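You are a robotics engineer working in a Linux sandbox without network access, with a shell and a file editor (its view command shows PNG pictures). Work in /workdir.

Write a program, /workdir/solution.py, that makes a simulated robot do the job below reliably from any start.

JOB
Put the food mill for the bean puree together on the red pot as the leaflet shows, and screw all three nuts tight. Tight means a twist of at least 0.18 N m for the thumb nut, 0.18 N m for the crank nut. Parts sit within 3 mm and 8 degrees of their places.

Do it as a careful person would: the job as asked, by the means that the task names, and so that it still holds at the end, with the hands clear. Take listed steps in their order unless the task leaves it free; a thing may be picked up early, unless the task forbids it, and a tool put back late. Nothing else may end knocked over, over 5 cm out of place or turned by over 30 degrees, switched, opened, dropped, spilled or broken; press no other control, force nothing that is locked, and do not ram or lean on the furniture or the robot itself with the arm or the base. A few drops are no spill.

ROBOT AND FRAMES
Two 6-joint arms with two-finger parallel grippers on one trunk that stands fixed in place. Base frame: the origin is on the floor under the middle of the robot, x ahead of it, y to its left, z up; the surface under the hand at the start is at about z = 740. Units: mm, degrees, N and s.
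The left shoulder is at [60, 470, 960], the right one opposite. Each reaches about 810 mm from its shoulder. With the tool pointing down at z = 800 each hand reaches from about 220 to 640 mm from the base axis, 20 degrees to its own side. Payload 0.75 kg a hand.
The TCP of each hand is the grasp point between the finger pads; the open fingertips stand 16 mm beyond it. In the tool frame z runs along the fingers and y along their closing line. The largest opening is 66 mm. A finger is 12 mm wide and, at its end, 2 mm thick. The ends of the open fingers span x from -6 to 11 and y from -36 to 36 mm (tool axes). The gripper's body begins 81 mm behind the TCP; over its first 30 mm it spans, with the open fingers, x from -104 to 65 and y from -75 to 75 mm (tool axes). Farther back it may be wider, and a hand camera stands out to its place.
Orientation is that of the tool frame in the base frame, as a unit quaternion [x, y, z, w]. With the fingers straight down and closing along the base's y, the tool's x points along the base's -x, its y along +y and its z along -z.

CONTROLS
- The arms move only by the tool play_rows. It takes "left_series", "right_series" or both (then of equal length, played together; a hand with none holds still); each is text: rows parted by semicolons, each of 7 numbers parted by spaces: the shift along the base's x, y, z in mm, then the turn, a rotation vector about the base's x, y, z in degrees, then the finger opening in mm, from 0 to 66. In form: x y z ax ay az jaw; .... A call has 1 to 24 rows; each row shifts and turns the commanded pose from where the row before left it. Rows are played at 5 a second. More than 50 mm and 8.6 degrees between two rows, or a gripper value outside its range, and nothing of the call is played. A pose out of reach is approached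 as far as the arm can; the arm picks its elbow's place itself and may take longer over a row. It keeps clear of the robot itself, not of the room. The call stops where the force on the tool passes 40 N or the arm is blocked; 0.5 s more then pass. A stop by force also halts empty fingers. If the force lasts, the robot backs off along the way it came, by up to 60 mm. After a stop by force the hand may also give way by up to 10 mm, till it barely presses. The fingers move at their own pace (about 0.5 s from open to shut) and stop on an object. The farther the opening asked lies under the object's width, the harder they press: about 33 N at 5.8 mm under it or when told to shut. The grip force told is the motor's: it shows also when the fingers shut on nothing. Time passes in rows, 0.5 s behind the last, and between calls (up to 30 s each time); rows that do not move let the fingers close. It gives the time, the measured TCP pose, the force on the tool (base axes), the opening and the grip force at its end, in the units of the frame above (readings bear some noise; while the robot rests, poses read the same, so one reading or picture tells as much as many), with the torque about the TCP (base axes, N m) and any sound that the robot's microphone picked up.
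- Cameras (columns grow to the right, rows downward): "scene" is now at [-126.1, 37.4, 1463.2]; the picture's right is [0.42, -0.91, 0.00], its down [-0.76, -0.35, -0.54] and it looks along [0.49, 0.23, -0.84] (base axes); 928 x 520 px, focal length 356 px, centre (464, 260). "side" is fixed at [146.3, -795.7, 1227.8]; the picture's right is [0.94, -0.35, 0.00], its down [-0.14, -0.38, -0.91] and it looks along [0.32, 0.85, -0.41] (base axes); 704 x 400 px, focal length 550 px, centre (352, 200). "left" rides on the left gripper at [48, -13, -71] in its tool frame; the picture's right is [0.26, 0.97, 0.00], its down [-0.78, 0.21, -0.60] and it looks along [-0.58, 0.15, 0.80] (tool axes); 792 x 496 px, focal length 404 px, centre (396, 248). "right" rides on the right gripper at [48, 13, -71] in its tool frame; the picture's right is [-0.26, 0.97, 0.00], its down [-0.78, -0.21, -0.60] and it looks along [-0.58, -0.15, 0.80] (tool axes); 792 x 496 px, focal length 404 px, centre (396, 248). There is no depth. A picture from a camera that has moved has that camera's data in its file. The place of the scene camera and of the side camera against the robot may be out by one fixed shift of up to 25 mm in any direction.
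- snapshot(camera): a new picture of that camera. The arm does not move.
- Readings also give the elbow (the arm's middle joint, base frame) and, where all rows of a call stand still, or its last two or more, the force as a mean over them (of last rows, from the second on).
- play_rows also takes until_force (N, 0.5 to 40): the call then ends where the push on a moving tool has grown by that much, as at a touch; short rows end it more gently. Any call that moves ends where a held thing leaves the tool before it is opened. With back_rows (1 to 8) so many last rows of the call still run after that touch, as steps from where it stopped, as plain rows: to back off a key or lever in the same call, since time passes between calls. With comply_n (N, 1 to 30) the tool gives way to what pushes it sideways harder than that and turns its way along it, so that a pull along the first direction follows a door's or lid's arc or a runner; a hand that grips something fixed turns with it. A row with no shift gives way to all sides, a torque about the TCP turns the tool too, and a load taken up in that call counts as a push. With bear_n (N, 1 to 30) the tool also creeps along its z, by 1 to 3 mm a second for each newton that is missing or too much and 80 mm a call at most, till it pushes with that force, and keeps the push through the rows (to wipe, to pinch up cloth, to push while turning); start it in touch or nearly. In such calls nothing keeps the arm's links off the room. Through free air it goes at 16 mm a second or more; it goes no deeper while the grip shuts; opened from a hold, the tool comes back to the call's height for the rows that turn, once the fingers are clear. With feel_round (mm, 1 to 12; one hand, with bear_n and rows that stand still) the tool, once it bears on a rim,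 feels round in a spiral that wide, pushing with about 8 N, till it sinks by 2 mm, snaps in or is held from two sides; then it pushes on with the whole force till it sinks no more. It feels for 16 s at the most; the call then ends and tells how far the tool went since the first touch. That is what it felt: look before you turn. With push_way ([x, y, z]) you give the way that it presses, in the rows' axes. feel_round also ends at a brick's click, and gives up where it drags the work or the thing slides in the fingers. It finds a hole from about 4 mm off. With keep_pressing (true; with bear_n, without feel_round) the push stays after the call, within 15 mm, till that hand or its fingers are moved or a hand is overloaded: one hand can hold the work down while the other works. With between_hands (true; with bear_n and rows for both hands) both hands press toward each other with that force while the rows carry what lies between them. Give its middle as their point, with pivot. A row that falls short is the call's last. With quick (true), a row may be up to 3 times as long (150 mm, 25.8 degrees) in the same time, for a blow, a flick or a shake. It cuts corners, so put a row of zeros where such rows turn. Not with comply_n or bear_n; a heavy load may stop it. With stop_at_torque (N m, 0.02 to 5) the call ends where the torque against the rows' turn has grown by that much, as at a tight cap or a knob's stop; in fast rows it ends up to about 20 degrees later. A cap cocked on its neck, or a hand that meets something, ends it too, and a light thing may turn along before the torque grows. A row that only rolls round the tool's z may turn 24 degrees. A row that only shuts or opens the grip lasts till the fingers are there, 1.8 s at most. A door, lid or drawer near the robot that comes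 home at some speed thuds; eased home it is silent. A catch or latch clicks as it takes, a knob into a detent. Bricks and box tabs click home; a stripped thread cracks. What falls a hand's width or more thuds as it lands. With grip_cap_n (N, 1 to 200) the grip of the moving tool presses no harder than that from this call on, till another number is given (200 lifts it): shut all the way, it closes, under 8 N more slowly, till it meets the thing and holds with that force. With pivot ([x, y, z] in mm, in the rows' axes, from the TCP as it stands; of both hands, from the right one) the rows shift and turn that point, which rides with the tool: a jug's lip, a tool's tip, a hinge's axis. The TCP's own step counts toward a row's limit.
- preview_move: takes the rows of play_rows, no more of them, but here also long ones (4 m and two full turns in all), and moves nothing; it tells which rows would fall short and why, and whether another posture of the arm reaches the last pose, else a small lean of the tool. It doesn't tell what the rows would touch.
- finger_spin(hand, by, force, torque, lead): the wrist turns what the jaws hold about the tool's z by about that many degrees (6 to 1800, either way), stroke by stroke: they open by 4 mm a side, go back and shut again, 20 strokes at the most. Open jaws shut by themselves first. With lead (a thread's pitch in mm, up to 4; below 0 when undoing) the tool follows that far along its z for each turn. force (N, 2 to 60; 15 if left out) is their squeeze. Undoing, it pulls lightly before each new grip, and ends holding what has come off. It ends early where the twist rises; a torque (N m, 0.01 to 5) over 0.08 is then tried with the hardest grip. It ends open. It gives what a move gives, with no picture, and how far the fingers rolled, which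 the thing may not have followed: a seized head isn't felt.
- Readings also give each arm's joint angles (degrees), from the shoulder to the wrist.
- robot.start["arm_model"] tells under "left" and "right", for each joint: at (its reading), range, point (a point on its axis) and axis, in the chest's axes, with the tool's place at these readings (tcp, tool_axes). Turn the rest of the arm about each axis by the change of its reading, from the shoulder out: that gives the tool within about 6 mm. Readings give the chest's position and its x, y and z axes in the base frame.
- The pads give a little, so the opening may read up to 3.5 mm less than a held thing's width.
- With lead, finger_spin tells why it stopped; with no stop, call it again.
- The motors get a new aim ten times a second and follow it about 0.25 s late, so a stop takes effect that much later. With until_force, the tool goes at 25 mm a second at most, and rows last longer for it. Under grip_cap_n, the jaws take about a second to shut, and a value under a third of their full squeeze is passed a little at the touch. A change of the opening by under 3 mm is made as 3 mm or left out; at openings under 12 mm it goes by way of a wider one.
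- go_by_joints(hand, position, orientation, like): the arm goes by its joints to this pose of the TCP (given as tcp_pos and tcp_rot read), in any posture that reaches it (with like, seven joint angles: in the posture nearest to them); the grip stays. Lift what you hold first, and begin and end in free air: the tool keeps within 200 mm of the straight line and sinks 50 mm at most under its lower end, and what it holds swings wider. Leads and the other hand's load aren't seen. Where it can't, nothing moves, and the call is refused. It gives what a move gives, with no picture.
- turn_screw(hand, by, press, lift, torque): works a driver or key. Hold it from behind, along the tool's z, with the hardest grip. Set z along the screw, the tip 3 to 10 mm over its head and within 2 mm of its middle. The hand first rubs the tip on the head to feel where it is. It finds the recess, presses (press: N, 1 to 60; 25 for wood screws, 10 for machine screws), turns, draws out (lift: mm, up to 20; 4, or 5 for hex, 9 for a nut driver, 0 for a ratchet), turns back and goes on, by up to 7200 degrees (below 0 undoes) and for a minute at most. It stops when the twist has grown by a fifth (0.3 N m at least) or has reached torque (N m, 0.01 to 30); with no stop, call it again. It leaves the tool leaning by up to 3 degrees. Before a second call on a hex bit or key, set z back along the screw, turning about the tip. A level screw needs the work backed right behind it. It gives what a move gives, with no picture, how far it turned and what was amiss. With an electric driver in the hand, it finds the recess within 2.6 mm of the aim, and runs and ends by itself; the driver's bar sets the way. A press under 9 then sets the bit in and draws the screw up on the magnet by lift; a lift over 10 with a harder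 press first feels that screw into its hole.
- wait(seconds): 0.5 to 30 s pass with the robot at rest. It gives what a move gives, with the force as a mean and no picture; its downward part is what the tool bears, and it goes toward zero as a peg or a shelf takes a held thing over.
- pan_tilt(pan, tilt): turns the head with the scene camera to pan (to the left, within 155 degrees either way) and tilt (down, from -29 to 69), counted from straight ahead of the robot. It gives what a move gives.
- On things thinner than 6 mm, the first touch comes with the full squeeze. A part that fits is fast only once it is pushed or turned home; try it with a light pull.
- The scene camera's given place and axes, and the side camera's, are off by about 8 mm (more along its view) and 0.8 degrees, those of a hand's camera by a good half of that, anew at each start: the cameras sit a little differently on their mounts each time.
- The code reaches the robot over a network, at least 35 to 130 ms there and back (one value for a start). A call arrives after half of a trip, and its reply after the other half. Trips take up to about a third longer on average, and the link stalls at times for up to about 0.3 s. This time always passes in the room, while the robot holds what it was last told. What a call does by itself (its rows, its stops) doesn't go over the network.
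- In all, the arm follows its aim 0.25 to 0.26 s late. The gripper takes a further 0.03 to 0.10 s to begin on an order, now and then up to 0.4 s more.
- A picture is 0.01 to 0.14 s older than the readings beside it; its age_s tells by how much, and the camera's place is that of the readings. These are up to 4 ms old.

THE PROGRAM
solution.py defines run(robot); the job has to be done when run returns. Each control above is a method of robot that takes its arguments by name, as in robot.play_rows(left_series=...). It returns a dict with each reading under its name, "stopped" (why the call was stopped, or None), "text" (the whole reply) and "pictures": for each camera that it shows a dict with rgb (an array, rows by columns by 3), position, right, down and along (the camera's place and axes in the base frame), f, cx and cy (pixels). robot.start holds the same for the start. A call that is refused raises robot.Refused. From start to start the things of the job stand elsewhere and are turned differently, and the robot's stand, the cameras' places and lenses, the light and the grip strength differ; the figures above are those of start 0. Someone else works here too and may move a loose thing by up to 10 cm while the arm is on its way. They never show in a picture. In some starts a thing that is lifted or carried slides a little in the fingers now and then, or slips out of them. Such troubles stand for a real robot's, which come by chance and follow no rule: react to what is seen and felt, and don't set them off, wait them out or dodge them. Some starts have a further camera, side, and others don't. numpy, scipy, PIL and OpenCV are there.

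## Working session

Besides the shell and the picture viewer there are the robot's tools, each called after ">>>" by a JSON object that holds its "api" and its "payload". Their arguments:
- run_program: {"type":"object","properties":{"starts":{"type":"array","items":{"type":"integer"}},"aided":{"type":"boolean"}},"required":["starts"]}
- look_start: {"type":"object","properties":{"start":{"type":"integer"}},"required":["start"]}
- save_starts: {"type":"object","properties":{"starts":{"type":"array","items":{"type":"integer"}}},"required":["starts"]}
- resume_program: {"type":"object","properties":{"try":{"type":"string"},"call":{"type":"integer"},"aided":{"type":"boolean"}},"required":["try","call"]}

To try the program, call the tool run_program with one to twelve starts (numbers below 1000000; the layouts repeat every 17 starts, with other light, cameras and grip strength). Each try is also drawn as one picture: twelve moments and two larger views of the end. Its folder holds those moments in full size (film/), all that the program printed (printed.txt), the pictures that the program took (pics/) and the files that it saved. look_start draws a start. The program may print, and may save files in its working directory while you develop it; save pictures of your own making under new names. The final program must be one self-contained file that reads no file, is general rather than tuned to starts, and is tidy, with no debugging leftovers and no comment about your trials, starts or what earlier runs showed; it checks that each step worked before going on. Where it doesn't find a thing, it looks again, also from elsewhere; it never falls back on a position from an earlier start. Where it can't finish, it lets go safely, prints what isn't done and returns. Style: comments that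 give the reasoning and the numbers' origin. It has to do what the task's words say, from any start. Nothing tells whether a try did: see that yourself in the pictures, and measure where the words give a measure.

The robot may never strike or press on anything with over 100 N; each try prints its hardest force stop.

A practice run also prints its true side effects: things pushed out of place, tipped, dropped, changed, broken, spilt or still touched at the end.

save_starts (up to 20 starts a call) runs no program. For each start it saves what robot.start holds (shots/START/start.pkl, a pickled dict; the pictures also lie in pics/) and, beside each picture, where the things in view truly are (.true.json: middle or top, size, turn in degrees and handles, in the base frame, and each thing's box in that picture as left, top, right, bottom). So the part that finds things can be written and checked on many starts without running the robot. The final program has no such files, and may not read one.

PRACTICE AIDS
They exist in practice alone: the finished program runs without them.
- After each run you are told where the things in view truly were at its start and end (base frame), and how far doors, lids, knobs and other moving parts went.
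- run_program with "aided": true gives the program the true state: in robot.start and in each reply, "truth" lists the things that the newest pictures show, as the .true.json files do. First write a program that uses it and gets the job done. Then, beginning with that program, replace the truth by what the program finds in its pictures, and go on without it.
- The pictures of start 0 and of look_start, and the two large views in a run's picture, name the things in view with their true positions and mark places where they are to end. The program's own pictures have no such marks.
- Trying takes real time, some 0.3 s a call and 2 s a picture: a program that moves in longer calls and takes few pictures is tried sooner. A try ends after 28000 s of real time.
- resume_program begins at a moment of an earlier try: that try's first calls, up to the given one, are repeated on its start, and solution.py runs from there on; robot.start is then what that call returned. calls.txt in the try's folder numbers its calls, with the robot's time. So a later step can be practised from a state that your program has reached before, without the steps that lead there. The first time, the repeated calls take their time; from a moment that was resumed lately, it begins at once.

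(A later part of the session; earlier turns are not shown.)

```bash
cd /workdir && cat src/d_vision.py src/e_world.py src/f_arm.py
```

```text
# ----------------------------------------------------------------------------------------
# Pictures, and fitting a model's edges to them.
# ----------------------------------------------------------------------------------------

class View:
    """One picture with what was read when it was taken."""

    def __init__(self, camera, picture, joints=None, opening=None):
        self.camera, self.joints, self.opening = camera, joints, opening
        self.rgb = np.asarray(picture['rgb'])
        self.f = float(picture['f'])
        self.centre = np.array([picture['cx'], picture['cy']], float) - 0.5
        self.given = np.eye(4)
        u, _, vt = np.linalg.svd(np.array([picture['right'], picture['down'], picture['along']]).T)
        self.given[:3, :3], self.given[:3, 3] = u @ vt, picture['position']
        self.blocked = np.zeros(self.rgb.shape[:2], np.uint8)
        # On a log scale an edge is about as strong in shadow as in sunlight.
        soft = cv2.GaussianBlur(self.rgb.astype(np.float32), (0, 0), 0.9)
        level = np.log(soft + 0.35 * soft.mean() + 10)
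        self.slopes = [cv2.Scharr(level, -1, 1, 0) / 32, cv2.Scharr(level, -1, 0, 1) / 32]
        self.soft = soft

    def forget_pixels(self):
        self.rgb = self.soft = self.slopes = self.blocked = None

    def project(self, points):
        return points[..., :2] / np.maximum(points[..., 2:], 1.) * self.f + self.centre

    def block(self, points, margin):
        """Mark the convex hull of these points (camera frame) as covered."""
        hull = cv2.convexHull(np.clip(self.project(points), -2e4, 2e4).astype(np.int32))
        cv2.fillConvexPoly(self.blocked, hull, 1)
        cv2.polylines(self.blocked, [hull], True, 1, 2 * margin + 1)

    def is_open(self, pixels):
        """Which of the pixels lie in the picture and aren't covered."""
        height, width = self.blocked.shape
        u, v = np.rint(pixels[..., 0]).astype(int), np.rint(pixels[..., 1]).astype(int)
        inside = (u >= 2) & (v >= 2) & (u < width - 2) & (v < height - 2)
        return inside & (self.blocked[v * inside, u * inside] == 0)

    def edge_strength(self, pixels, normals):
        """The colour slope across the lines with these normals; 0 for edges that run otherwise."""
        grid = pixels.astype(np.float32)
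        dx, dy = (cv2.remap(s, grid, None, cv2.INTER_LINEAR) for s in self.slopes)
        nx, ny = normals[:, 0, None, None], normals[:, 1, None, None]
        across, along = ((dx * nx + dy * ny) ** 2).sum(2), ((dy * nx - dx * ny) ** 2).sum(2)
        return np.sqrt(across) * (across / (across + along + 1e-9)) ** 3


class Outline:
    """The edge points of a shape at pose T (camera frame) that the picture can show."""

    def __init__(self, view, shape, T, others=()):
        eye = inv(T)[:3, 3]
        points, tangents = shape.edges(eye)
        seen = carried(T, points)
        keep = (seen[:, 2] > 25) & ~shape.hides(points, eye)
        self.possible = int(keep.sum())
        for other, T_other in others:
            back = inv(T_other)
            keep &= ~other.hides(carried(back, seen), back[:3, 3])
        pixels = view.project(seen)
        run = view.project(seen + 0.01 * tangents @ T[:3, :3].T) - pixels
        length = np.linalg.norm(run, axis=1)
        # An edge that points at the camera shrinks to a dot and tells nothing.
        keep &= view.is_open(pixels) & (length > 0.002 * view.f / np.maximum(seen[:, 2], 1))
        self.keep = keep
        self.points, self.pixels, seen = points[keep], pixels[keep], seen[keep]
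        self.normals = run[keep, ::-1] * (1, -1) / length[keep, None]
        # How far each point moves along its normal for a change of T.
        push = np.c_[self.normals, -(self.normals * seen[:, :2]).sum(1) / seen[:, 2]]
        push = (push * view.f / seen[:, 2:]) @ T[:3, :3]
        self.gain = np.c_[push, np.cross(self.points, push) * RAD]

    def __len__(self):
        return len(self.points)

    def profiles(self, view, reach, step):
        """Edge strength along each normal, from -reach to reach pixels."""
        offsets = np.arange(-reach, reach + step / 2, step)
        pixels = self.pixels[:, None] + offsets[:, None] * self.normals[:, None]
        return offsets, view.edge_strength(pixels, self.normals) * view.is_open(pixels)


FAINT_EDGE = 0.03       # log-colour slope per pixel: above the wood's grain and the sensor's


def nearest_edges(view, outline, reach):
    """For each outline point: the offset of the best edge close by, and a weight from 0 to 1."""
    offsets, strength = outline.profiles(view, reach + 0.5, 0.5)
    left, mid, right = strength[:, :-2], strength[:, 1:-1], strength[:, 2:]
    worth = (mid >= left) * (mid > right) * mid ** 2 / (mid ** 2 + FAINT_EDGE ** 2)
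    best = np.argmax(worth * np.sqrt(mid) * np.exp(-2 * (offsets[1:-1] / reach) ** 2), axis=1)
    a, b, c, weight = (x[np.arange(len(best)), best] for x in (left, mid, right, worth))
    fraction = np.clip((a - c) / np.minimum(2 * (a - 2 * b + c), -1e-9), -0.5, 0.5)
    return offsets[1:-1][best] + 0.5 * fraction, weight


def best_change(view, outline, mean, spread):
    """The change of pose that lays the outline on most edges, by annealed sampling from the
    prior (mean, spread). It looks at all points at once, so single wrong edges don't catch it."""
    rng = np.random.default_rng(0)
    gain = outline.gain @ spread
    wobble = np.linalg.norm(gain, axis=1)
    reach = int(np.clip(3 * wobble.max() + 3, 4, 40))
    _, strength = outline.profiles(view, reach, 0.5)
    peaks = strength >= cv2.dilate(strength, np.ones((1, 5), np.uint8))
    worth = (peaks * strength ** 2 / (strength ** 2 + FAINT_EDGE ** 2)).astype(np.float32)
    base, rows = outline.gain @ mean + reach, np.arange(len(outline))
    draws = rng.standard_normal((1200, 6))
    width = max(float(np.median(wobble)) / 2.5, 1.)
    while True:
        lobe = np.exp(-0.5 * (np.arange(-int(6 * width), int(6 * width) + 1) / (2 * width)) ** 2)
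        padded = np.pad(worth, ((0, 0), (len(lobe) // 2,) * 2))
        reward = np.max([w * padded[:, i:i + worth.shape[1]] for i, w in enumerate(lobe)], axis=0)
        for _ in range(2):
            where = np.clip(np.rint(2 * (base + draws @ gain.T)), 0, 4 * reach).astype(int)
            # The prior only breaks ties: three sigma cost what 4 % of the outline bring.
            score = reward[rows, where].mean(1) - 0.004 * (draws ** 2).sum(1)
            elite = draws[np.argsort(-score)[:60]]
            step = (elite[rng.integers(60, size=1140)] - elite[rng.integers(60, size=1140)])
            draws = np.vstack([elite, elite[rng.integers(60, size=1140)]
                               + step * rng.uniform(0.1, 0.8, (1140, 1))])
        if width <= 0.7:
            return mean + spread @ elite[0]
        width = max(width / 1.6, 0.7)


class Fit:
    """A shape fitted to a picture. Near the pose T (camera frame), the edges ask for
    root @ change = wish, each row with unit variance. `support` is the share of the
    outline that lies on an edge, `shown` the share that the picture can show at all."""

    def __init__(self, view, shape, guess, covariance, others=()):
        self.view, self.T, self.support, self.shown = view, guess, 0., 0.
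        spread = np.linalg.cholesky(covariance + 1e-8 * np.eye(6))
        firmness = np.linalg.inv(spread @ spread.T)
        outline = Outline(view, shape, guess, others)
        if len(outline) < 12:
            return
        self.T = nudged(guess, best_change(view, outline, np.zeros(6), spread))
        for reach in (4., 3., 2.5, 2.):
            outline = Outline(view, shape, self.T, others)
            if len(outline) < 12:
                return
            offset, weight = nearest_edges(view, outline, reach)
            back, change = change_between(self.T, guess), np.zeros(6)
            # Neighbouring points share the model's errors: they count as 40 at 0.6 px each.
            scale = min(1., 40 / len(outline)) / 0.6 ** 2
            for _ in range(5):
                miss = offset - outline.gain @ change
                trust = scale * weight / (1 + (miss / (0.35 * reach)) ** 2) ** 2
                normal = outline.gain.T @ (trust[:, None] * outline.gain)
                pull = outline.gain.T @ (trust * offset)
                change = np.linalg.solve(normal + firmness, pull + firmness @ back)
            self.T = nudged(self.T, change)
        self.root = np.linalg.cholesky(normal + 1e-7 * np.eye(6)).T
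        self.wish = np.linalg.solve(self.root.T, pull - normal @ change)
        self.support = float(np.mean(weight * np.exp(-0.5 * (miss / 1.2) ** 2)))
        self.shown = len(outline) / outline.possible


# ----------------------------------------------------------------------------------------
# Where things are and how the robot is really built: one least-squares problem over all fits.
# ----------------------------------------------------------------------------------------

class Chain:
    """The joints of one arm: waist, shoulder, elbow, forearm roll, wrist pitch, wrist roll.
    With all at zero the arm points straight up. Lengths come from the robot's arm_model."""

    def __init__(self, start, hand):
        model = start['arm_model'][hand]
        used = [i for i, (low, high) in enumerate(model['range']) if high > low]
        points = np.array(model['point'], float)[used]
        self.limits = np.array(model['range'], float)[used]
        self.shoulder = points[1] + np.rint(start['chest position'])
        self.sense = float(np.sign(model['axis'][0][2]))       # the left arm is a mirror image
        self.upper, self.fore = norm(points[2] - points[1]), norm(points[4] - points[2])
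        self.hand = norm(model['tcp'] - points[4])
        # The elbow stands to the front of the upper arm's line by this angle.
        self.crook = np.arccos((points[2] - points[1])[2] / self.upper) / RAD
        forward = heading(self.sense * model['at'][0]) @ (points[2] - points[1])
        self.crook = np.sign(forward) * self.crook - model['at'][1]

    def frames(self, q):
        """The pose of each joint's link, and last that of the tool."""
        s, T, out = self.sense, pose(self.shoulder), []
        elbow = self.upper * np.array([np.sin(self.crook * RAD), 0, np.cos(self.crook * RAD)])
        for place, turn in (((0, 0, 0), (0, 0, s * q[0])), ((0, 0, 0), (0, q[1], 0)),
                            (elbow, (0, q[2], 0)), ((0, 0, self.fore), (0, 0, s * q[3])),
                            ((0, 0, 0), (0, q[4], 0)), ((0, 0, self.hand), (0, 0, s * q[5]))):
            T = T @ pose(place, turn)
            out.append(T)
        return out

    def tool(self, q):
        return self.frames(q)[-1]

    def axes(self, q):
        """Direction of each joint's axis, and a point on it."""
        F = self.frames(q)
        return (np.array([f[:3, 1] if i in (1, 2, 4) else self.sense * f[:3, 2]
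                          for i, f in enumerate(F)]), np.array([f[:3, 3] for f in F]))

    def stretch(self, T):
        """Distance from the shoulder to the wrist when the tool is at T."""
        return norm(T[:3, 3] - self.hand * T[:3, 2] - self.shoulder)

    def joints(self, T):
        """The joint angles (elbow up, wrist bent down) for tool pose T, or for the nearest."""
        wrist = T[:3, 3] - self.hand * T[:3, 2] - self.shoulder
        a, b, waist = self.upper, self.fore, bearing(wrist)
        bend = np.arccos(np.clip((wrist @ wrist - a * a - b * b) / (2 * a * b), -1, 1))
        rise = np.arctan2(norm(wrist[:2]), wrist[2]) - np.arctan2(b * np.sin(bend),
                                                                  a + b * np.cos(bend))
        M = (inv(upright((0, 0, 0), waist) @ pose(turn=(0, (rise + bend) / RAD, 0))) @ T)
        return np.array([self.sense * waist, rise / RAD - self.crook, bend / RAD + self.crook,
                         self.sense * bearing(M[:2, 2]), np.arccos(np.clip(M[2, 2], -1, 1)) / RAD,
                         self.sense * bearing((-M[2, 0], M[2, 1]))])

    def levers(self, q):
        """How far elbow, wrist and TCP stand out beyond the joint before them, in metres."""
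        F = self.frames(q)
        return np.diff([F[0][:3, 0] @ F[i][:3, 3] for i in (1, 2, 4, 5)]) / 1000

    def weight(self, q):
        """Gravity's torque on shoulder, elbow and wrist pitch, each about 1 at full stretch."""
        upper, fore, hand = self.levers(q)
        return np.array([0, 1.8 * upper + 1.3 * fore + 0.4 * hand, 2.8 * fore + 0.8 * hand, 0,
                         5 * hand, 0])


class Thing:
    """A part for as long as it stays put: on the table, on other parts or in a hand."""

    def __init__(self, part, T, sigma, hand=None, rise=None):
        """T is in the base frame, and `sigma` tells how sure it is along the part's own axes;
        `rise` is the height above the table, if known. In a `hand`, both go by the tool's
        axes, and the part pivots between the pads."""
        self.part, self.T, self.hand, self.rise = part, T, hand, rise
        self.prior, spread = T, np.diag(np.array(sigma, float))
        if hand:
            R, lever = T[:3, :3].T, T[:3, 3] - PAD
            spread = np.block([[R, R @ np.cross(np.eye(3), lever).T * RAD], [0 * R, R]]) @ spread
        self.firmness, self.index = np.linalg.inv(spread @ spread.T), None

    @property
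    def place(self):
        return self.T[:3, 3].copy()


class World:
    """The unknowns are the table's height, each camera's place on its mount, each arm's joint
    zeros, sag and stand, and the pose of every Thing."""

    MOUNT, ZERO, SAG, STAND = slice(0, 6), slice(6, 12), slice(12, 18), slice(18, 24)
    # Priors, from the errors that the robot's description gives for cameras and readings.
    ARM_SIGMA = ([4, 4, 4, .5, .5, .5] + [1, 1, 1, 2, 2, 2.5] + [1e-3, .2, .2, 1e-3, .2, 1e-3]
                 + [2, 2, 1, .15, .15, 1e-3])
    HEAD_SIGMA = [15, 15, 15, .8, .8, .8] + [1e-3] * 18
    JITTER = np.array([.15, .15, .15, .04, .04, .04])          # of one picture's camera pose

    def __init__(self, start):
        self.chains = {hand: Chain(start, hand) for hand in ('left', 'right')}
        self.mounts = {}
        for hand in self.chains:
            tool = from_quaternion(start[hand + '_tcp_pos'], start[hand + '_tcp_rot'])
            self.mounts[hand] = inv(tool) @ View(hand, start['pictures'][hand]).given
        self.first = {'left': 1, 'right': 25, 'scene': 49}
        self.sigma = np.array([4.] + 2 * self.ARM_SIGMA + self.HEAD_SIGMA)
        self.values = np.zeros(len(self.sigma))
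        self.covariance = np.diag(self.sigma ** 2)
        self.things, self.fits = [], []

    @property
    def table(self):
        return 740. + self.values[0]

    def errors(self, camera):
        return self.values[self.first[camera]:self.first[camera] + 24]

    def true_joints(self, hand, q):
        errors = self.errors(hand)
        return q + errors[self.ZERO] + errors[self.SAG] * self.chains[hand].weight(q)

    def stand(self, hand):
        base = pose(self.chains[hand].shoulder)
        return nudged(base, self.errors(hand)[self.STAND]) @ inv(base)

    def tool(self, hand, q):
        """Where the tool truly is when the joints read q."""
        return self.stand(hand) @ self.chains[hand].tool(self.true_joints(hand, q))

    def joints_for(self, hand, T):
        """What the joints read when the tool truly is at T."""
        true = self.chains[hand].joints(inv(self.stand(hand)) @ T)
        return 2 * true - self.true_joints(hand, true)

    def mount(self, hand):
        return nudged(self.mounts[hand], self.errors(hand)[self.MOUNT])

    def eye(self, view):
        """Where the camera truly was."""
        if view.joints is None:
            return nudged(view.given, self.errors('scene')[self.MOUNT])
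        return self.tool(view.camera, view.joints) @ self.mount(view.camera)

    def seen_from(self, view, thing):
        """The thing's pose in the camera's frame."""
        return inv(self.mount(view.camera) if thing.hand else self.eye(view)) @ thing.T

    def add(self, thing):
        thing.index = len(self.covariance)
        self.covariance = np.pad(self.covariance, (0, 6))
        self.covariance[-6:, -6:] = np.linalg.inv(thing.firmness)
        if thing.rise is not None:
            thing.T = shifted(thing.T, UP * (self.table + thing.rise - thing.T[2, 3]))
            z = thing.index + 2
            self.covariance[z, :z] = self.covariance[:z, z] = self.covariance[0, :z]
            self.covariance[z, z] += self.covariance[0, 0]
        self.things.append(thing)
        return thing

    def sensitivity(self, view, thing):
        """The thing's pose in the camera's frame; how it changes with the unknowns that bear
        on it; their indices; and how it changes with the camera's own jitter."""
        T = self.seen_from(view, thing)
        back = inv(T)

        def about(axes, points):                # the camera turns: the thing goes the other way
            return np.c_[np.cross(axes, points) * RAD, -axes].T

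        def frame_moves(F):
            slide = np.r_[-F[:3, :3], np.zeros((3, 3))]
            return np.c_[slide, about(F[:3, :3].T, F[:3, 3])]

        J = np.zeros((6, 24))
        J[:, self.MOUNT] = frame_moves(back)
        if view.joints is not None and not thing.hand:
            chain = self.chains[view.camera]
            axes, points = chain.axes(self.true_joints(view.camera, view.joints))
            local = inv(thing.T) @ self.stand(view.camera)
            J[:, self.ZERO] = about(axes @ local[:3, :3].T, carried(local, points))
            J[:, self.SAG] = J[:, self.ZERO] * chain.weight(view.joints)
            J[:, self.STAND] = frame_moves(local @ pose(chain.shoulder))
        first = self.first[view.camera]
        index = np.r_[first:first + 24, thing.index:thing.index + 6]
        jitter = J[:, self.MOUNT] * self.JITTER * (0.5 if thing.hand else 1)
        return T, np.c_[J, np.eye(6)], index, jitter

    def expect(self, view, thing):
        """The pose in which the picture should show the thing, and its covariance."""
        T, J, index, jitter = self.sensitivity(view, thing)
        return T, J @ self.covariance[np.ix_(index, index)] @ J.T + jitter @ jitter.T

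    def misfit(self, thing, fit):
        T, J, index, jitter = self.sensitivity(fit.view, thing)
        noise = fit.root @ jitter
        white = np.linalg.inv(np.linalg.cholesky(np.eye(6) + noise @ noise.T))
        return (white @ (fit.wish - fit.root @ change_between(fit.T, T)),
                white @ fit.root @ J, index)

    def learn(self, fits):
        """Take in these (thing, fit) pairs by Gauss-Newton steps. A fit that goes on
        disagreeing with the others counts less and less."""
        known = len(self.fits)
        self.fits += fits
        for round_ in range(2):
            count = len(self.covariance)
            H, g = np.zeros((count, count)), np.zeros(count)
            own = np.arange(len(self.values))
            H[own, own], g[own] = self.sigma ** -2, -self.values / self.sigma ** 2
            for thing in self.things:
                own = np.arange(thing.index, thing.index + 6)
                firm = thing.firmness.copy()
                if thing.rise is not None:
                    pair, tie, firm[2, 2] = [0, own[2]], np.array([1, -1]) * firm[2, 2], 0
                    H[np.ix_(pair, pair)] += np.array([tie, -tie])
                    g[pair] += tie * (thing.T[2, 3] - self.table - thing.rise)
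                H[np.ix_(own, own)] += firm
                g[own] += firm @ change_between(thing.T, thing.prior)
            for k, (thing, fit) in enumerate(self.fits):
                miss, J, index = self.misfit(thing, fit)
                fresh = round_ == 0 and k >= known
                weight = 1. if fresh else 1 / (1 + miss @ miss / 25)
                H[np.ix_(index, index)] += weight * J.T @ J
                g[index] += weight * J.T @ miss
            self.covariance = np.linalg.inv(H)
            step = self.covariance @ g
            self.values += step[:len(self.values)]
            for thing in self.things:
                thing.T = nudged(thing.T, step[thing.index:thing.index + 6])


# ----------------------------------------------------------------------------------------
# Moving an arm whose joints are soft and have friction.
# ----------------------------------------------------------------------------------------

class Trouble(Exception):
    """A step didn't work; the text says what was seen or felt."""


class Arm:
    """A joint rests anywhere within a dead band round its aim, and that band sags with the
    load. So each aim leads the wanted angle by the sag and by half the band, and the rest is
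    corrected from the readings. Only changes of the aim are sent, never the aim itself."""

    # Degrees, from the difference between commanded and read angles.
    SAG = np.array([0, -1.55, -.75, 0, 0, 0])
    BAND, BAND_PER_LOAD = np.array([.2, .05, .45, .12, .12, .25]), np.array([0, .93, 0, 0, 0, 0])
    # Turning a big joint back by less than this is less exact than making up for it elsewhere.
    LEAST_RETURN = np.array([.25, .25, .5, .04, .04, .1])
    # What errors cost: 1 mm sideways as much as 2.5 mm of height, 2 degrees of lean, 0.5 of yaw.
    COST = np.array([1, 1, .4, .5, .5, 2])
    OPEN = 66.

    def __init__(self, robot, world, hand):
        self.robot, self.world, self.hand, self.chain = robot, world, hand, world.chains[hand]
        self.jaw = self.OPEN
        self.take_over(robot.start)

    def read(self, reply):
        self.q = self.chain.joints(from_quaternion(reply[self.hand + '_tcp_pos'],
                                                   reply[self.hand + '_tcp_rot']))
        self.width = reply[self.hand + '_gripper_width']
        return reply

    def take_over(self, reply):
        """After a call in which the robot chose the aim, assume it is the read pose."""
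        self.read(reply)
        self.way = np.zeros(6)
        self.aim = self.q + self.lead(self.q, self.way)
        return reply

    @property
    def tool(self):
        return self.world.tool(self.hand, self.q)

    def band(self, q):
        return self.BAND + self.BAND_PER_LOAD * np.abs(self.chain.weight(q))

    def lead(self, q, way):
        return self.SAG * self.chain.weight(q) + way * self.band(q)

    def play(self, steps, **options):
        rows = ['%.3f %.3f %.3f %.4f %.4f %.4f %.1f' % (*step, self.jaw) for step in steps]
        for first in range(0, len(rows), 24):
            series = {self.hand + '_series': ';'.join(rows[first:first + 24])}
            reply = self.read(self.robot.play_rows(**series, **options))
            if reply['stopped'] and 'stop_at_torque' in options:
                break
            if reply['stopped']:
                self.take_over(reply)
                raise Trouble('the %s arm was stopped: %s' % (self.hand, reply['stopped']))
        return reply

    def follow(self, path, rest, touching=False):
        """Run through the joint angles in `path`, a row each, then stand for `rest` rows.
        Unless the tool may be touching something, the lag is then taken to be the dead band."""
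        start, way = self.q, self.way.copy()
        moved, before, aims = np.zeros(6, bool), self.q, [self.aim]
        for q in path:
            moving = np.abs(q - before) > 1e-4
            way[moving], moved = np.sign(q - before)[moving], moved | moving
            if before is start:                 # take up the slack before anything moves
                aims.append(np.where(moving, start + self.lead(start, way), self.aim))
            aims.append(np.where(moved, q + self.lead(q, way), self.aim))
            before = q
        steps, poses = [], [self.chain.tool(aim) for aim in aims]
        for A, B in zip(poses, poses[1:]):
            step = np.r_[(B - A)[:3, 3], rotvec((B @ inv(A))[:3, :3])]
            count = int(np.ceil(max(norm(step[:3]) / 48, norm(step[3:]) / 8.4, 1e-6)))
            steps += [step / count] * count
        self.aim, self.way = aims[-1], way
        self.play(steps + [np.zeros(6)] * rest)
        if not touching:
            self.aim = np.where(moved, self.q + self.lead(self.q, way), self.aim)

    def swing(self, T, speed=40., rest=3):
        """A long move: round the waist, so that it neither cuts through the arm's own stand
        nor rolls the wrist past its stop. `speed` is the most mm in a row."""
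        start, goal, free = self.q, self.world.joints_for(self.hand, T), np.r_[0, 1, 1, 1, 1, 0]
        A, B = self.chain.tool(start * free), self.chain.tool(goal * free)
        turn = np.abs(goal - start)
        length = norm((B - A)[:3, 3]) + turn[0] * RAD * norm((A + B)[:2, 3] / 2
                                                              - self.chain.shoulder[:2])
        angle = norm(change_between(A, B)[3:]) + abs(goal[5] - start[5] - goal[0] + start[0])
        count = int(np.ceil(max(length / speed, angle / min(8., speed / 4)))) + 2
        # The first and last two rows are shorter, so that a held part isn't jerked.
        pace = np.minimum(np.minimum(np.arange(count), np.arange(count)[::-1]) + 1, 3)
        self.follow([np.where(free, self.chain.joints(blend(A, B, share)),
                              start + share * (goal - start))
                     for share in np.cumsum(pace) / pace.sum()], rest)

    def toward(self, T, point):
        """Joint angles that bring `point` (tool frame) to its place under T and spare the
        joints tiny returns."""
        goal = self.world.joints_for(self.hand, T)
        step = goal - self.q
        axes, points = self.chain.axes(goal)
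        tip = carried(self.chain.tool(goal), point)
        J = self.COST[:, None] * np.c_[np.cross(axes, tip - points) * RAD, axes].T
        hold, wanted = np.zeros(6, bool), J @ step
        for _ in range(3):
            hold |= np.abs(step) < np.where(step * self.way > 0, 0.03, self.LEAST_RETURN)
            A = J * ~hold
            start = (goal - self.q) * ~hold
            step = start + np.linalg.solve(A.T @ A + 0.05 * np.eye(6), A.T @ (wanted - A @ start))
        return self.q + step

    def glide(self, T, point=(0, 0, 0), speed=6., rest=3, touching=False):
        """A short, straight move."""
        goal = self.toward(T, point)
        A, B = self.chain.tool(self.q), self.chain.tool(goal)
        change = change_between(A, B)
        count = int(np.ceil(max(norm(change[:3]), 3 * norm(change[3:]), 1e-6) / speed))
        still = np.abs(goal - self.q) < 1e-6
        path = [np.where(still, self.q, self.chain.joints(blend(A, B, (i + 1) / count)))
                for i in range(count)]
        self.follow(path, rest, touching)

    def error(self, T, point=(0, 0, 0)):
        """How far `point` (base axes) and the tool's turn are from their places under T."""
        tool = self.tool
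        return np.r_[carried(tool, point) - carried(T, point), rotvec((tool @ inv(T))[:3, :3])]

    def settle(self, T, point=(0, 0, 0), within=0.3, tries=6):
        """Correct until `point` is within so many mm sideways; height and lean count less."""
        for _ in range(tries):
            error = self.error(T, point)
            if (norm(error[:2]) < within and abs(error[2]) < 1 + 5 * within
                    and norm(error[3:5]) < 0.6 + within and abs(error[5]) < 0.05 + within):
                return True
            self.glide(T, point, speed=3.)
        return False

    @property
    def rolled(self):
        """The last joint's angle about the tool's z, which is clockwise seen from above."""
        return self.chain.sense * self.q[5]

    def roll(self, to, rate=23.5, **options):
        """Turn the last joint alone, by `rate` degrees a row."""
        angle, axis = to - self.rolled, self.chain.tool(self.aim)[:3, 2]
        count = int(np.ceil(abs(angle) / rate + 1e-6))
        reply = self.play([np.r_[0, 0, 0, axis * angle / count]] * count, **options)
        self.aim[5], self.way[5] = self.q[5], 0
        return reply

    def grip(self, opening, force=200):
        """Set the fingers and tell the opening that they reach."""
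        self.jaw = float(np.clip(opening, 0, self.OPEN))
        self.play([np.zeros(6)], grip_cap_n=force)
        return self.width

    def look(self):
        picture = self.robot.snapshot(camera=self.hand)['pictures'][self.hand]
        return View(self.hand, picture, self.q, self.width)
```

```bash
cd /workdir && cat src/h_plan.py src/i_hands.py src/j_mill.py
```

```text
# ----------------------------------------------------------------------------------------
# Choosing grasps and places: what is in reach, and what keeps the hand clear.
# ----------------------------------------------------------------------------------------

DOWN = pose(turn=(0, 180, 0))
REACH = 588.            # shoulder to wrist; the arm is straight at 606, and soft just before
PLATFORM = (186., 836.)  # front edge and top of the plate that the arms stand on


@functools.lru_cache(maxsize=None)
def hand_points(opening):
    """Points on the outside of the gripper, in the tool's frame."""
    points = []
    for depth in np.arange(0, 97, 6.):          # the fingers widen from the tips to their slides
        back, front = max(-1.8 - .36 * depth, -25), 7.8 + .21 * depth if depth < 45 else 32
        points += [(x, side * (opening / 2 + y), FINGERTIP - depth)
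                   for x in np.linspace(back, front, 2 + int(depth / 18)) for side in (1, -1)
                   for y in (0, min(2.5 + .43 * depth, 31))]
    points += [(x, y, -81) for x in np.linspace(-104, 65, 13) for y in np.linspace(-75, 75, 11)]
    points += [(x, y, -58) for x in (40, 53, 66) for y in (-28, -14, 0, 14, 28)]       # camera
    points += [(*(60 * heading(a))[:2], z) for a in range(0, 360, 45) for z in (-140, -210)]
    return np.array(points)


def bodies_at(part, T):
    """The part's rings (x, y, inner radius, outer radius, top) in the base frame."""
    rings = part.bodies.copy()
    tops = carried(T, rings[:, [0, 1, 4]])
    rings[:, :2], rings[:, 4] = tops[:, :2], tops[:, 2]
    return rings


class Room:
    """What a hand must keep clear of. Hands come from above, so everything counts as solid
    from its top down."""

    def __init__(self, world, things):
        self.world, self.table = world, world.table
        stands = [(*chain.shoulder[:2], 0, 75, 1000) for chain in world.chains.values()]
        self.rings = np.vstack([stands] + [bodies_at(t.part, t.T) for t in things])

    def gaps(self, T, opening):
        """The hand's distance from each ring and from the platform."""
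        points, rings = carried(T, hand_points(round(opening))), self.rings
        rings = rings[np.linalg.norm(rings[:, :2] - T[:2, 3], axis=1) < rings[:, 3] + 260]
        radius = np.hypot(points[:, :1] - rings[:, 0], points[:, 1:2] - rings[:, 1])
        aside = np.maximum(np.maximum(rings[:, 2] - radius, radius - rings[:, 3]), 0)
        above = np.maximum(points[:, 2:] - rings[:, 4], 0)
        platform = np.hypot(*np.maximum(points[:, ::2] - PLATFORM, 0).T).min()
        return np.r_[np.hypot(aside, above).min(0), platform]

    def gap_round(self, part, T):
        """How far the part, standing at T, is from the others in plan view."""
        own, rings = bodies_at(part, T), self.rings
        apart = np.hypot(own[:, :1] - rings[:, 0], own[:, 1:2] - rings[:, 1])
        return min((apart - own[:, 3:4] - rings[:, 3]).min(),
                   (own[:, 0] - own[:, 3]).min() - PLATFORM[0])

    def reaches(self, hand, T, spare=0.):
        chain = self.world.chains[hand]
        q = self.world.joints_for(hand, T)
        return (chain.stretch(T) < REACH - spare and q[4] > 10 and abs(q[3]) < 85
                and np.all((q > chain.limits[:, 0] + 8) & (q < chain.limits[:, 1] - 8)))

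    def cost(self, hand, T, opening, least_gap=5.):
        """How awkward the tool pose is; infinite if it is out of reach or too tight."""
        chain = self.world.chains[hand]
        if chain.stretch(T) >= REACH or not self.reaches(hand, T):
            return np.inf
        gaps = self.gaps(T, opening)
        if gaps.min() < least_gap:
            return np.inf
        return (float(np.sum(np.maximum(24 - gaps, 0) ** 2)) / 20 + abs(chain.joints(T)[5]) / 40
                + max(chain.stretch(T) - 540, 0) / 10)


class Grasp:
    """A tool pose `G` in a part's frame: turned by `yaw`, tilted about the closing line so as
    to reach farther, and leaning across it so as to keep clear of something."""

    def __init__(self, grip, yaw, tilt=0., lean=0.):
        self.grip, self.yaw, self.tilt, self.lean = grip, yaw, tilt, lean
        R = upright((0, 0, 0), yaw) @ pose(turn=(0, -tilt, 0)) @ pose(turn=(lean, 0, 0)) @ DOWN
        corners = [(x, y * (grip.opening / 2 + 2.5), FINGERTIP)
                   for x in (-1.8, 7.8) for y in (1, -1)]
        lowest = carried(R, corners)[:, 2].min()
        self.G = shifted(R, grip.place - np.r_[carried(R, grip.pad)[:2], lowest])
        self.cost = abs(tilt) / 3 + abs(lean)

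    @property
    def held(self):
        """The part's pose in the tool's frame: the flat pads square it up when they close."""
        return inv(Grasp(self.grip, self.yaw, self.tilt).G)


@functools.lru_cache(maxsize=None)
def grasps(part, for_fitting):
    """Parts are fitted with the tool upright; they are only carried over with a tilt."""
    found = []
    for grip in part.grips:
        if grip.for_fitting or not for_fitting:
            tilts = (0,) if for_fitting else (0, 10, 20, 28, 35, -10, -20, -28)
            found += [Grasp(grip, yaw, tilt, lean) for tilt in tilts
                      for yaw in range(0, 360, 180 if grip.square else 15)
                      for lean in ((0, 8, -8) if part in (BAR, CRANK) and grip.square else (0,))]
    return found


def turns(part):
    """The turns about its axis after which the part is the same as before."""
    return range(0, 360, part.period or 15)


def best_turn(room, part, seat, held, opening):
    """The cost and the pose of the part for the handiest way to lay it on its seat."""
    choices = [seat @ upright((0, 0, 0), turn) for turn in turns(part)]
    costs = [room.cost('left', T @ inv(held), opening, least_gap=0) for T in choices]
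    return min(costs), choices[int(np.argmin(costs))]


def fitting_grasp(room, part, T, seat):
    """The left hand's best grasp of the part at T for laying it on its seat, or None."""
    best, least = None, np.inf
    for grasp in grasps(part, True):
        cost = grasp.cost + room.cost('left', T @ grasp.G, grasp.grip.opening)
        if cost < least and part.period and seat is not None:
            cost += best_turn(room, part, seat, grasp.held, grasp.grip.opening)[0]
        if cost < least:
            best, least = grasp, cost
    return best


def carrying_grasps(room, hand, part, T):
    """The hand's possible grasps of the part at T: the best for each grip and tilt."""
    best = {}
    for grasp in grasps(part, False):
        key = (id(grasp.grip), grasp.tilt)
        cost = grasp.cost + room.cost(hand, T @ grasp.G, grasp.grip.opening)
        if cost < best.get(key, (np.inf,))[0]:
            best[key] = (cost, grasp)
    return sorted(best.values(), key=lambda choice: choice[0])


def plan_carry(room, hand, part, T, spots, suits):
    """A grasp at T and a pose on one of the (ranked) spots that `suits`, or None."""
    choices, best, least = carrying_grasps(room, hand, part, T), None, np.inf
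    shoulder = room.world.chains[hand].shoulder
    for spot_cost, spot in spots:
        # The part turns with the arm's waist, and the wrist can add to that.
        swing = bearing(spot - shoulder) - bearing(T[:3, 3] - shoulder)
        for grasp_cost, grasp in choices:
            for turn in (0, 25, -25, 50, -50, 90, -90):
                if spot_cost + grasp_cost >= least:
                    break
                there = upright(spot, yaw_of(T) + swing + turn) @ pose(-grasp.grip.place * (1, 1, 0))
                if room.gap_round(part, there) < 10:
                    continue
                cost = spot_cost + grasp_cost + room.cost(hand, there @ grasp.G, grasp.grip.opening)
                if cost < least and suits(there):
                    best, least = (grasp, there), cost
                    break
    return best


# ----------------------------------------------------------------------------------------
# Looking at things, picking them up and setting them down.
# ----------------------------------------------------------------------------------------

# How well a pose is known before a picture is taken: mm along x, y, z, then degrees.
SEEN_FROM_AFAR = (12, 12, .2, .1, .1, 8)
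JUST_SET_DOWN = (2.5, 2.5, .2, .1, .1, 4)
JUST_GRIPPED = (1.2, .3, .8, .7, 2, 1)
SLID_IN_GRIP = (4, .6, 4, 2, 7, 4)
GOOD_FIT = 0.42         # share of an outline on edges; a true fit has 0.5 to 0.9


class Workbench:
    def __init__(self, robot):
        self.robot, self.world = robot, World(robot.start)
        self.left, self.right = (Arm(robot, self.world, hand) for hand in ('left', 'right'))
        self.standing = []                      # the Things on the table and in the mill
        self.held = {'left': None, 'right': None}
        self.fingers = {hand: self.world.add(Thing(None, np.eye(4), [.1] * 6, hand))
                        for hand in self.held}

    def room(self, without=None):
        return Room(self.world, [thing for thing in self.standing if thing is not without])

    def stand(self, part, T, sigma, rise=0., instead_of=None):
        """Note that the part stands at T from now on."""
        thing = self.world.add(Thing(part, upright(T[:3, 3], yaw_of(T)), sigma, rise=rise))
        self.standing = [other for other in self.standing if other is not instead_of] + [thing]
        return thing

    # --- pictures ---

    def look(self, arm):
        """A hand camera's picture, with the fingers and their slides marked as covering it."""
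        view = arm.look()
        if not any(fit.view.camera == arm.hand for _, fit in self.world.fits) or arm.width > 60:
            T, covariance = self.world.expect(view, self.fingers[arm.hand])
            fit = Fit(view, finger_shape(arm.width), T, covariance)
            if fit.support > GOOD_FIT:
                self.world.learn([(self.fingers[arm.hand], fit)])
        to_camera = inv(self.world.mount(arm.hand))
        for corners in ([(7.8, 0, 16.2), (-1.8, 0, 16.2), (7.8, 2.5, 16.2), (-24, 6, -45),
                         (-24, 29, -45), (20.5, 29, -45), (20.5, 4, -45)],
                        [(18, 3, -28), (18, 24, -26), (31, 4, -46), (31, 32, -46), (-24, 6, -45),
                         (-24, 32, -45)]):
            for side in (1, -1):
                points = (np.array(corners) + (0, arm.width / 2, 0)) * (1, side, 1)
                view.block(carried(to_camera, points), 3)
        return view

    def covering(self, view, thing):
        """The other things that may hide some of this one, as the camera sees them."""
        if thing.hand:
            return []
        others = [other for other in self.standing
                  if other is not thing and norm(other.place - thing.place) < 300]
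        others += [self.held[view.camera]] if self.held.get(view.camera) else []
        return [(other.part.shape, self.world.seen_from(view, other)) for other in others]

    def fit(self, view, thing):
        T, covariance = self.world.expect(view, thing)
        return Fit(view, thing.part.shape, T, covariance, self.covering(view, thing))

    def measure(self, view, thing, least_shown=0.25):
        """Whether the picture shows the thing about where it is thought to be; learn from it."""
        fit = self.fit(view, thing)
        good = fit.support > GOOD_FIT and fit.shown > least_shown
        trace(self, view, thing, fit, good)
        if good:
            self.world.learn([(thing, fit)])
        return good

    def measure_others(self, view, without):
        """Whatever else is in plain view helps to calibrate the arm."""
        for thing in self.standing:
            T = self.world.seen_from(view, thing)
            if (thing not in without and 80 < T[2, 3] and norm(T[:3, 3]) < 420
                    and view.is_open(view.project(T[:3, 3]))):
                self.measure(view, thing, least_shown=0.6)

    # --- moves ---

    def lowest(self, arm, T):
        """Height of the lowest point of the hand and of what it holds, with the tool at T."""
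        points, held = hand_points(round(arm.jaw)), self.held[arm.hand]
        if held:
            rings = held.part.bodies
            points = np.vstack([points] + [carried(held.T, rings[:, :3] * (1, 1, 0) + np.outer(
                rings[:, 3], heading(a))) for a in range(0, 360, 90)])
        return carried(T, points)[:, 2].min()

    def within_reach(self, arm, T, reach=REACH + 6):
        """T, drawn in toward the shoulder as far as it has to be."""
        wrist = T[:3, 3] - arm.chain.hand * T[:3, 2] - arm.chain.shoulder
        farthest = np.sqrt(max(reach ** 2 - wrist[2] ** 2, 0))
        return shifted(T, -heading(bearing(wrist)) * max(norm(wrist[:2]) - farthest, 0))

    def overhead(self, arm, T):
        """T, raised till hand and load pass over everything."""
        top = max([PLATFORM[1]] + [thing.place[2] + thing.part.height for thing in self.standing])
        return self.within_reach(arm, shifted(T, UP * max(top + 22 - self.lowest(arm, T), 0)))

    def rise(self, arm, rest=0):
        """Straight up, out of whatever stands round the hand."""
        start, end = arm.tool, self.overhead(arm, arm.tool)
        height = end[2, 3] - start[2, 3]
        if height > 8:
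            steps = np.unique(np.minimum(np.cumsum([3, 7, 14] + [24] * 12), height))
            arm.follow([self.world.joints_for(arm.hand, self.within_reach(
                arm, shifted(start, UP * step))) for step in steps], rest)

    def travel(self, arm, T, speed=40.):
        """Up, over and down to T."""
        if norm((T - arm.tool)[:2, 3]) > 25 or norm(change_between(arm.tool, T)[3:]) > 20:
            self.rise(arm)
            over = self.overhead(arm, T)
            if over[2, 3] < T[2, 3] + 5:
                return arm.swing(T, speed)
            arm.swing(over, speed, rest=1)
        arm.glide(T, speed=20.)

    def park(self, arm):
        """Out of the other arm's way and out of the head camera's view of the table."""
        side = np.sign(arm.chain.shoulder[1])
        place = arm.chain.shoulder + 250 * heading(side * 35) + 30 * UP
        if norm(arm.tool[:3, 3] - place) > 30:
            self.travel(arm, upright(place, side * 35) @ DOWN)

    def viewpoint(self, arm, tool, place, distance):
        """The tool, turned as in `tool`, where its camera sees `place` clear of the fingers."""
        direction = np.array([-0.43, 0, 0.9])
        spot = self.world.mount(arm.hand)[:3, 3] * (1, 0, 1) + distance * direction
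        return self.within_reach(arm, shifted(tool, place - carried(tool, spot)))

    # --- picking up and setting down ---

    def inspect(self, arm, thing, tool):
        """Look at the thing from above with the tool turned as in `tool`, and tell its Thing:
        a new one if it has been moved."""
        middle = carried(thing.T, np.r_[thing.part.bodies[:, :2].mean(0), thing.part.height / 2])
        distance = 310 if thing.part in (POT, BOWL, BAR) else 240
        self.travel(arm, self.overhead(arm, self.viewpoint(arm, tool, middle, distance)))
        view = self.look(arm)
        if not self.measure(view, thing):
            thing = self.find_again(arm, view, thing)
        self.measure_others(view, [thing])
        return thing

    def pick(self, arm, thing, grasp):
        """Take the thing up. Tells False, with the hand empty, if it isn't where it was."""
        grip = grasp.grip
        self.travel(arm, self.within_reach(arm, shifted(thing.T @ grasp.G, UP * 45)))
        if not self.measure(self.look(arm), thing):
            return False
        arm.jaw = grip.opening
        arm.glide(shifted(thing.T @ grasp.G, UP * 22), PAD, speed=10.)
        arm.settle(shifted(thing.T @ grasp.G, UP * 22), PAD, within=2., tries=2)
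        arm.glide(shifted(thing.T @ grasp.G, UP * 5), PAD)
        if not self.measure(self.look(arm), thing, least_shown=0.1):
            return False
        arm.glide(thing.T @ grasp.G, PAD, speed=2.5, touching=True)
        arm.settle(thing.T @ grasp.G, PAD, within=1., tries=3)
        offset = change_between(thing.T @ grasp.G, arm.tool)[:3] * (1, 0, 1)
        width = arm.grip(0)
        note('gripped', thing.part.name, width, offset)
        if not -4.5 < width - grip.width < 3.5 or width < 0.4:
            arm.grip(grip.opening)
            return False
        self.standing.remove(thing)
        self.held[arm.hand] = self.world.add(Thing(thing.part, shifted(grasp.held, -offset),
                                                   JUST_GRIPPED, arm.hand))
        return True

    def check_grip(self, arm, view):
        """Measure how the part lies in the fingers now."""
        former = self.held[arm.hand]
        for sigma in (JUST_GRIPPED, SLID_IN_GRIP):
            held = self.world.add(Thing(former.part, former.T, sigma, arm.hand))
            if self.measure(view, held, least_shown=0.1):
                self.held[arm.hand] = held
                note('  in hand', change_between(inv(former.T), inv(held.T)))
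                return held
        raise Trouble('the %s is not seen in the fingers' % former.part.name)

    def lower(self, arm, T, press=3.5):
        """Bring the held part down to T and a little on; tell how far above T it stays."""
        held = self.held[arm.hand].T
        arm.glide(shifted(T, -UP * press) @ inv(held), held[:3, 3], speed=2., touching=True)
        return (arm.tool @ held - T)[2, 3]

    def let_go(self, arm, sigma, rise=0.):
        held = self.held[arm.hand]
        T = arm.tool @ held.T
        arm.grip(arm.width + 18)
        self.held[arm.hand] = None
        thing = self.stand(held.part, T, sigma, rise)
        self.rise(arm)
        arm.jaw = arm.OPEN
        return thing

    def set_down(self, arm, there):
        """Put the held part on the table."""
        self.travel(arm, shifted(there, UP * 20) @ inv(self.held[arm.hand].T), speed=30.)
        held = self.check_grip(arm, self.look(arm))
        arm.glide(shifted(there, UP * 6) @ inv(held.T), held.T[:3, 3])
        note('set down', self.lower(arm, there))
        return self.let_go(arm, JUST_SET_DOWN)


# ----------------------------------------------------------------------------------------
# Putting the mill together.
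# ----------------------------------------------------------------------------------------

# For each part: what centres it, the height above its seat where it is clear of everything
# below, and the height where the close fit begins. All follow from the parts' sizes.
FITS = {BOWL: (POT, 59, 12), SIEVE: (BOWL, 98, 8), PADDLE: (SIEVE, 95, 15.8),
        BUSH: (PADDLE, 75, 61), BAR: (BOWL, 33, 22.7), THUMB_NUT: (BOWL, 23, 12.7),
        CRANK: (PADDLE, 22.2, 8.1), CRANK_NUT: (PADDLE, 38, 13.6)}
MAY_HAVE_SHIFTED = (1.2, 1.2, .3, .5, .5, 1.5)
JUST_FITTED = (1., 1., 1., 1., 1., 2.)


class Assembly(Workbench):
    def __init__(self, robot):
        super().__init__(robot)
        self.mill = []                          # the pot and what is already on it, in order

    def in_mill(self, part):
        return [thing for thing in self.mill if thing.part is part]

    def loose(self, part):
        return [thing for thing in self.standing if thing.part is part and thing not in self.mill]

    def renew_mill(self, sigma=MAY_HAVE_SHIFTED):
        """The parts have play, so after a touch their poses are measured afresh."""
        for i, former in enumerate(self.mill):
            rise = former.rise if former.part is POT else None
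            self.mill[i] = self.stand(former.part, former.T, sigma, rise, instead_of=former)

    def seats(self, part):
        """The poses that the part may take, in the frame of the part that centres it."""
        carrier = FITS[part][0]
        rise = UP * (SEAT[part] - SEAT.get(carrier, 0))
        if part is THUMB_NUT:
            studs = [pose(rise + (x, 0, 0)) for x in (STUD, -STUD)]
            taken = [inv(self.in_mill(BOWL)[0].T) @ nut.T for nut in self.in_mill(THUMB_NUT)]
            return [T for T in studs if all(T[0, 3] * nut[0, 3] < 0 for nut in taken)][:1]
        if part is PADDLE:                      # the leaflet has its blade's gap under the bar
            turn = yaw_of(self.in_mill(BOWL)[0].T) - yaw_of(self.in_mill(SIEVE)[0].T)
            return [upright(rise, turn), upright(rise, turn + 180)]
        return [pose(rise)]

    def on_carrier(self, part, seat):
        return self.in_mill(FITS[part][0])[0].T @ seat

    # --- fetching ---

    def spots(self, part):
        """Places on the table to put the part, best first: in the left hand's reach and free."""
        room, found = self.room(), []
        for x in np.arange(200, 640, 14.):
            for y in np.arange(-200, 640, 14.):
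                spot = np.array([x, y, self.world.table])
                away = [norm((spot - arm.chain.shoulder)[:2]) for arm in (self.left, self.right)]
                if not 230 < away[0] < 570 or not self.is_table(spot):
                    continue
                apart = np.hypot(*(room.rings[:, :2] - spot[:2]).T) - room.rings[:, 3]
                gap = min(apart.min(), x - PLATFORM[0]) - part.bodies[0, 3]
                if gap > 10:
                    found.append((max(45 - gap, 0) / 2 + max(away[0] - 530, 0) / 8
                                  + max(away[1] - 540, 0) / 12, spot))
        return sorted(found, key=lambda entry: entry[0])

    def plan(self, thing):
        """The arm and the grasp to take the thing with, and where to put it down on the way."""
        part, room = thing.part, self.room(without=thing)
        seat = self.on_carrier(part, self.seats(part)[0])
        grasp = fitting_grasp(room, part, thing.T, seat)
        if grasp:
            return self.left, grasp, None
        spots = self.spots(part)
        for arm in sorted((self.left, self.right),
                          key=lambda arm: norm(thing.place - arm.chain.shoulder)):
            carry = plan_carry(room, arm.hand, part, thing.T, spots,
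                               lambda there: fitting_grasp(room, part, there, seat))
            if carry:
                return arm, *carry
        raise Trouble('no way is found to take up the %s' % part.name)

    def fetch(self, part):
        """Get the part into the left hand, upright."""
        for _ in range(8):
            thing = min(self.loose(part), key=lambda t: norm(t.place - self.left.chain.shoulder))
            arm, grasp, there = self.plan(thing)
            self.park(self.right if arm is self.left else self.left)
            thing = self.inspect(arm, thing, thing.T @ grasp.G)
            other, grasp, there = self.plan(thing)
            note('plan', part.name, other.hand, grasp.yaw, grasp.tilt, grasp.lean, there is not None and there[:2, 3])
            if other is not arm or not self.pick(arm, thing, grasp):
                continue
            self.rise(arm, rest=2)
            self.check_grip(arm, self.look(arm))
            if there is None:
                return
            self.set_down(arm, there)
        raise Trouble('the %s could not be taken up' % part.name)

    # --- fitting ---

    def measure_mill(self, view):
        return [thing.part for thing in self.mill if self.measure(view, thing, least_shown=0.12)]

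    def goal(self, part, seat, height, aside=(0, 0, 0)):
        """The tool's pose that holds the part so high above its seat."""
        T = self.on_carrier(part, seat) @ pose(UP * height)
        return shifted(T, aside) @ inv(self.held['left'].T)

    def offset(self, part, seat):
        """Where the held part is in the frame of its seat."""
        return change_between(self.on_carrier(part, seat), self.left.tool @ self.held['left'].T)

    def approach(self, part):
        """Bring the held part to just above its close fit; tell the seat chosen."""
        arm, (_, clear, tight) = self.left, FITS[part]
        choices = [best_turn(self.room(), part, self.on_carrier(part, seat), self.held['left'].T,
                             arm.width + 14) for seat in self.seats(part)]
        seat = inv(self.on_carrier(part, np.eye(4))) @ min(choices, key=lambda c: c[0])[1]
        # From a little behind, the camera sees past the held part to its seat.
        behind = self.goal(part, seat, 0)[:3, 0] * (12 + part.bodies[0, 3])
        self.travel(arm, self.overhead(arm, self.goal(part, seat, clear + 20, behind)), speed=30.)
        view = self.look(arm)
        self.check_grip(arm, view)
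        note('seen', [p.name for p in self.measure_mill(view)])
        point = self.held['left'].T[:3, 3]
        arm.glide(self.within_reach(arm, self.goal(part, seat, clear + 12)), point, speed=12.)
        self.measure_mill(self.look(arm))
        arm.settle(self.within_reach(arm, self.goal(part, seat, clear + 12)), point, within=1.5, tries=2)
        arm.glide(self.goal(part, seat, tight + 5), point, speed=8.)
        return seat

    def line_up(self, part, seat):
        arm, tight = self.left, FITS[part][2]
        view = self.look(arm)
        self.check_grip(arm, view)
        note('seen', [p.name for p in self.measure_mill(view)], self.offset(part, seat))
        done = arm.settle(self.goal(part, seat, tight + 4), self.held['left'].T[:3, 3], within=0.4)
        note('lined up', done, self.offset(part, seat))

    def push(self, part, seat, height):
        self.left.glide(self.goal(part, seat, height), self.held['left'].T[:3, 3], speed=2.5,
                        touching=True)
        note('pushed to', height, self.offset(part, seat))
        return self.offset(part, seat)[2]

    def verify(self, thing):
        arm = self.left
        self.travel(arm, self.overhead(arm, self.viewpoint(arm, arm.tool, thing.place + 20 * UP, 240)))
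        note('seen', [p.name for p in self.measure_mill(self.look(arm))])
        for thing in self.mill[1:]:
            note('  ', thing.part.name, change_between(self.mill[0].T, thing.T) - np.r_[0, 0, SEAT[thing.part], 0, 0, 0])

    def release(self, part):
        self.renew_mill()
        self.mill.append(self.let_go(self.left, JUST_FITTED, None))
        self.verify(self.mill[-1])
```

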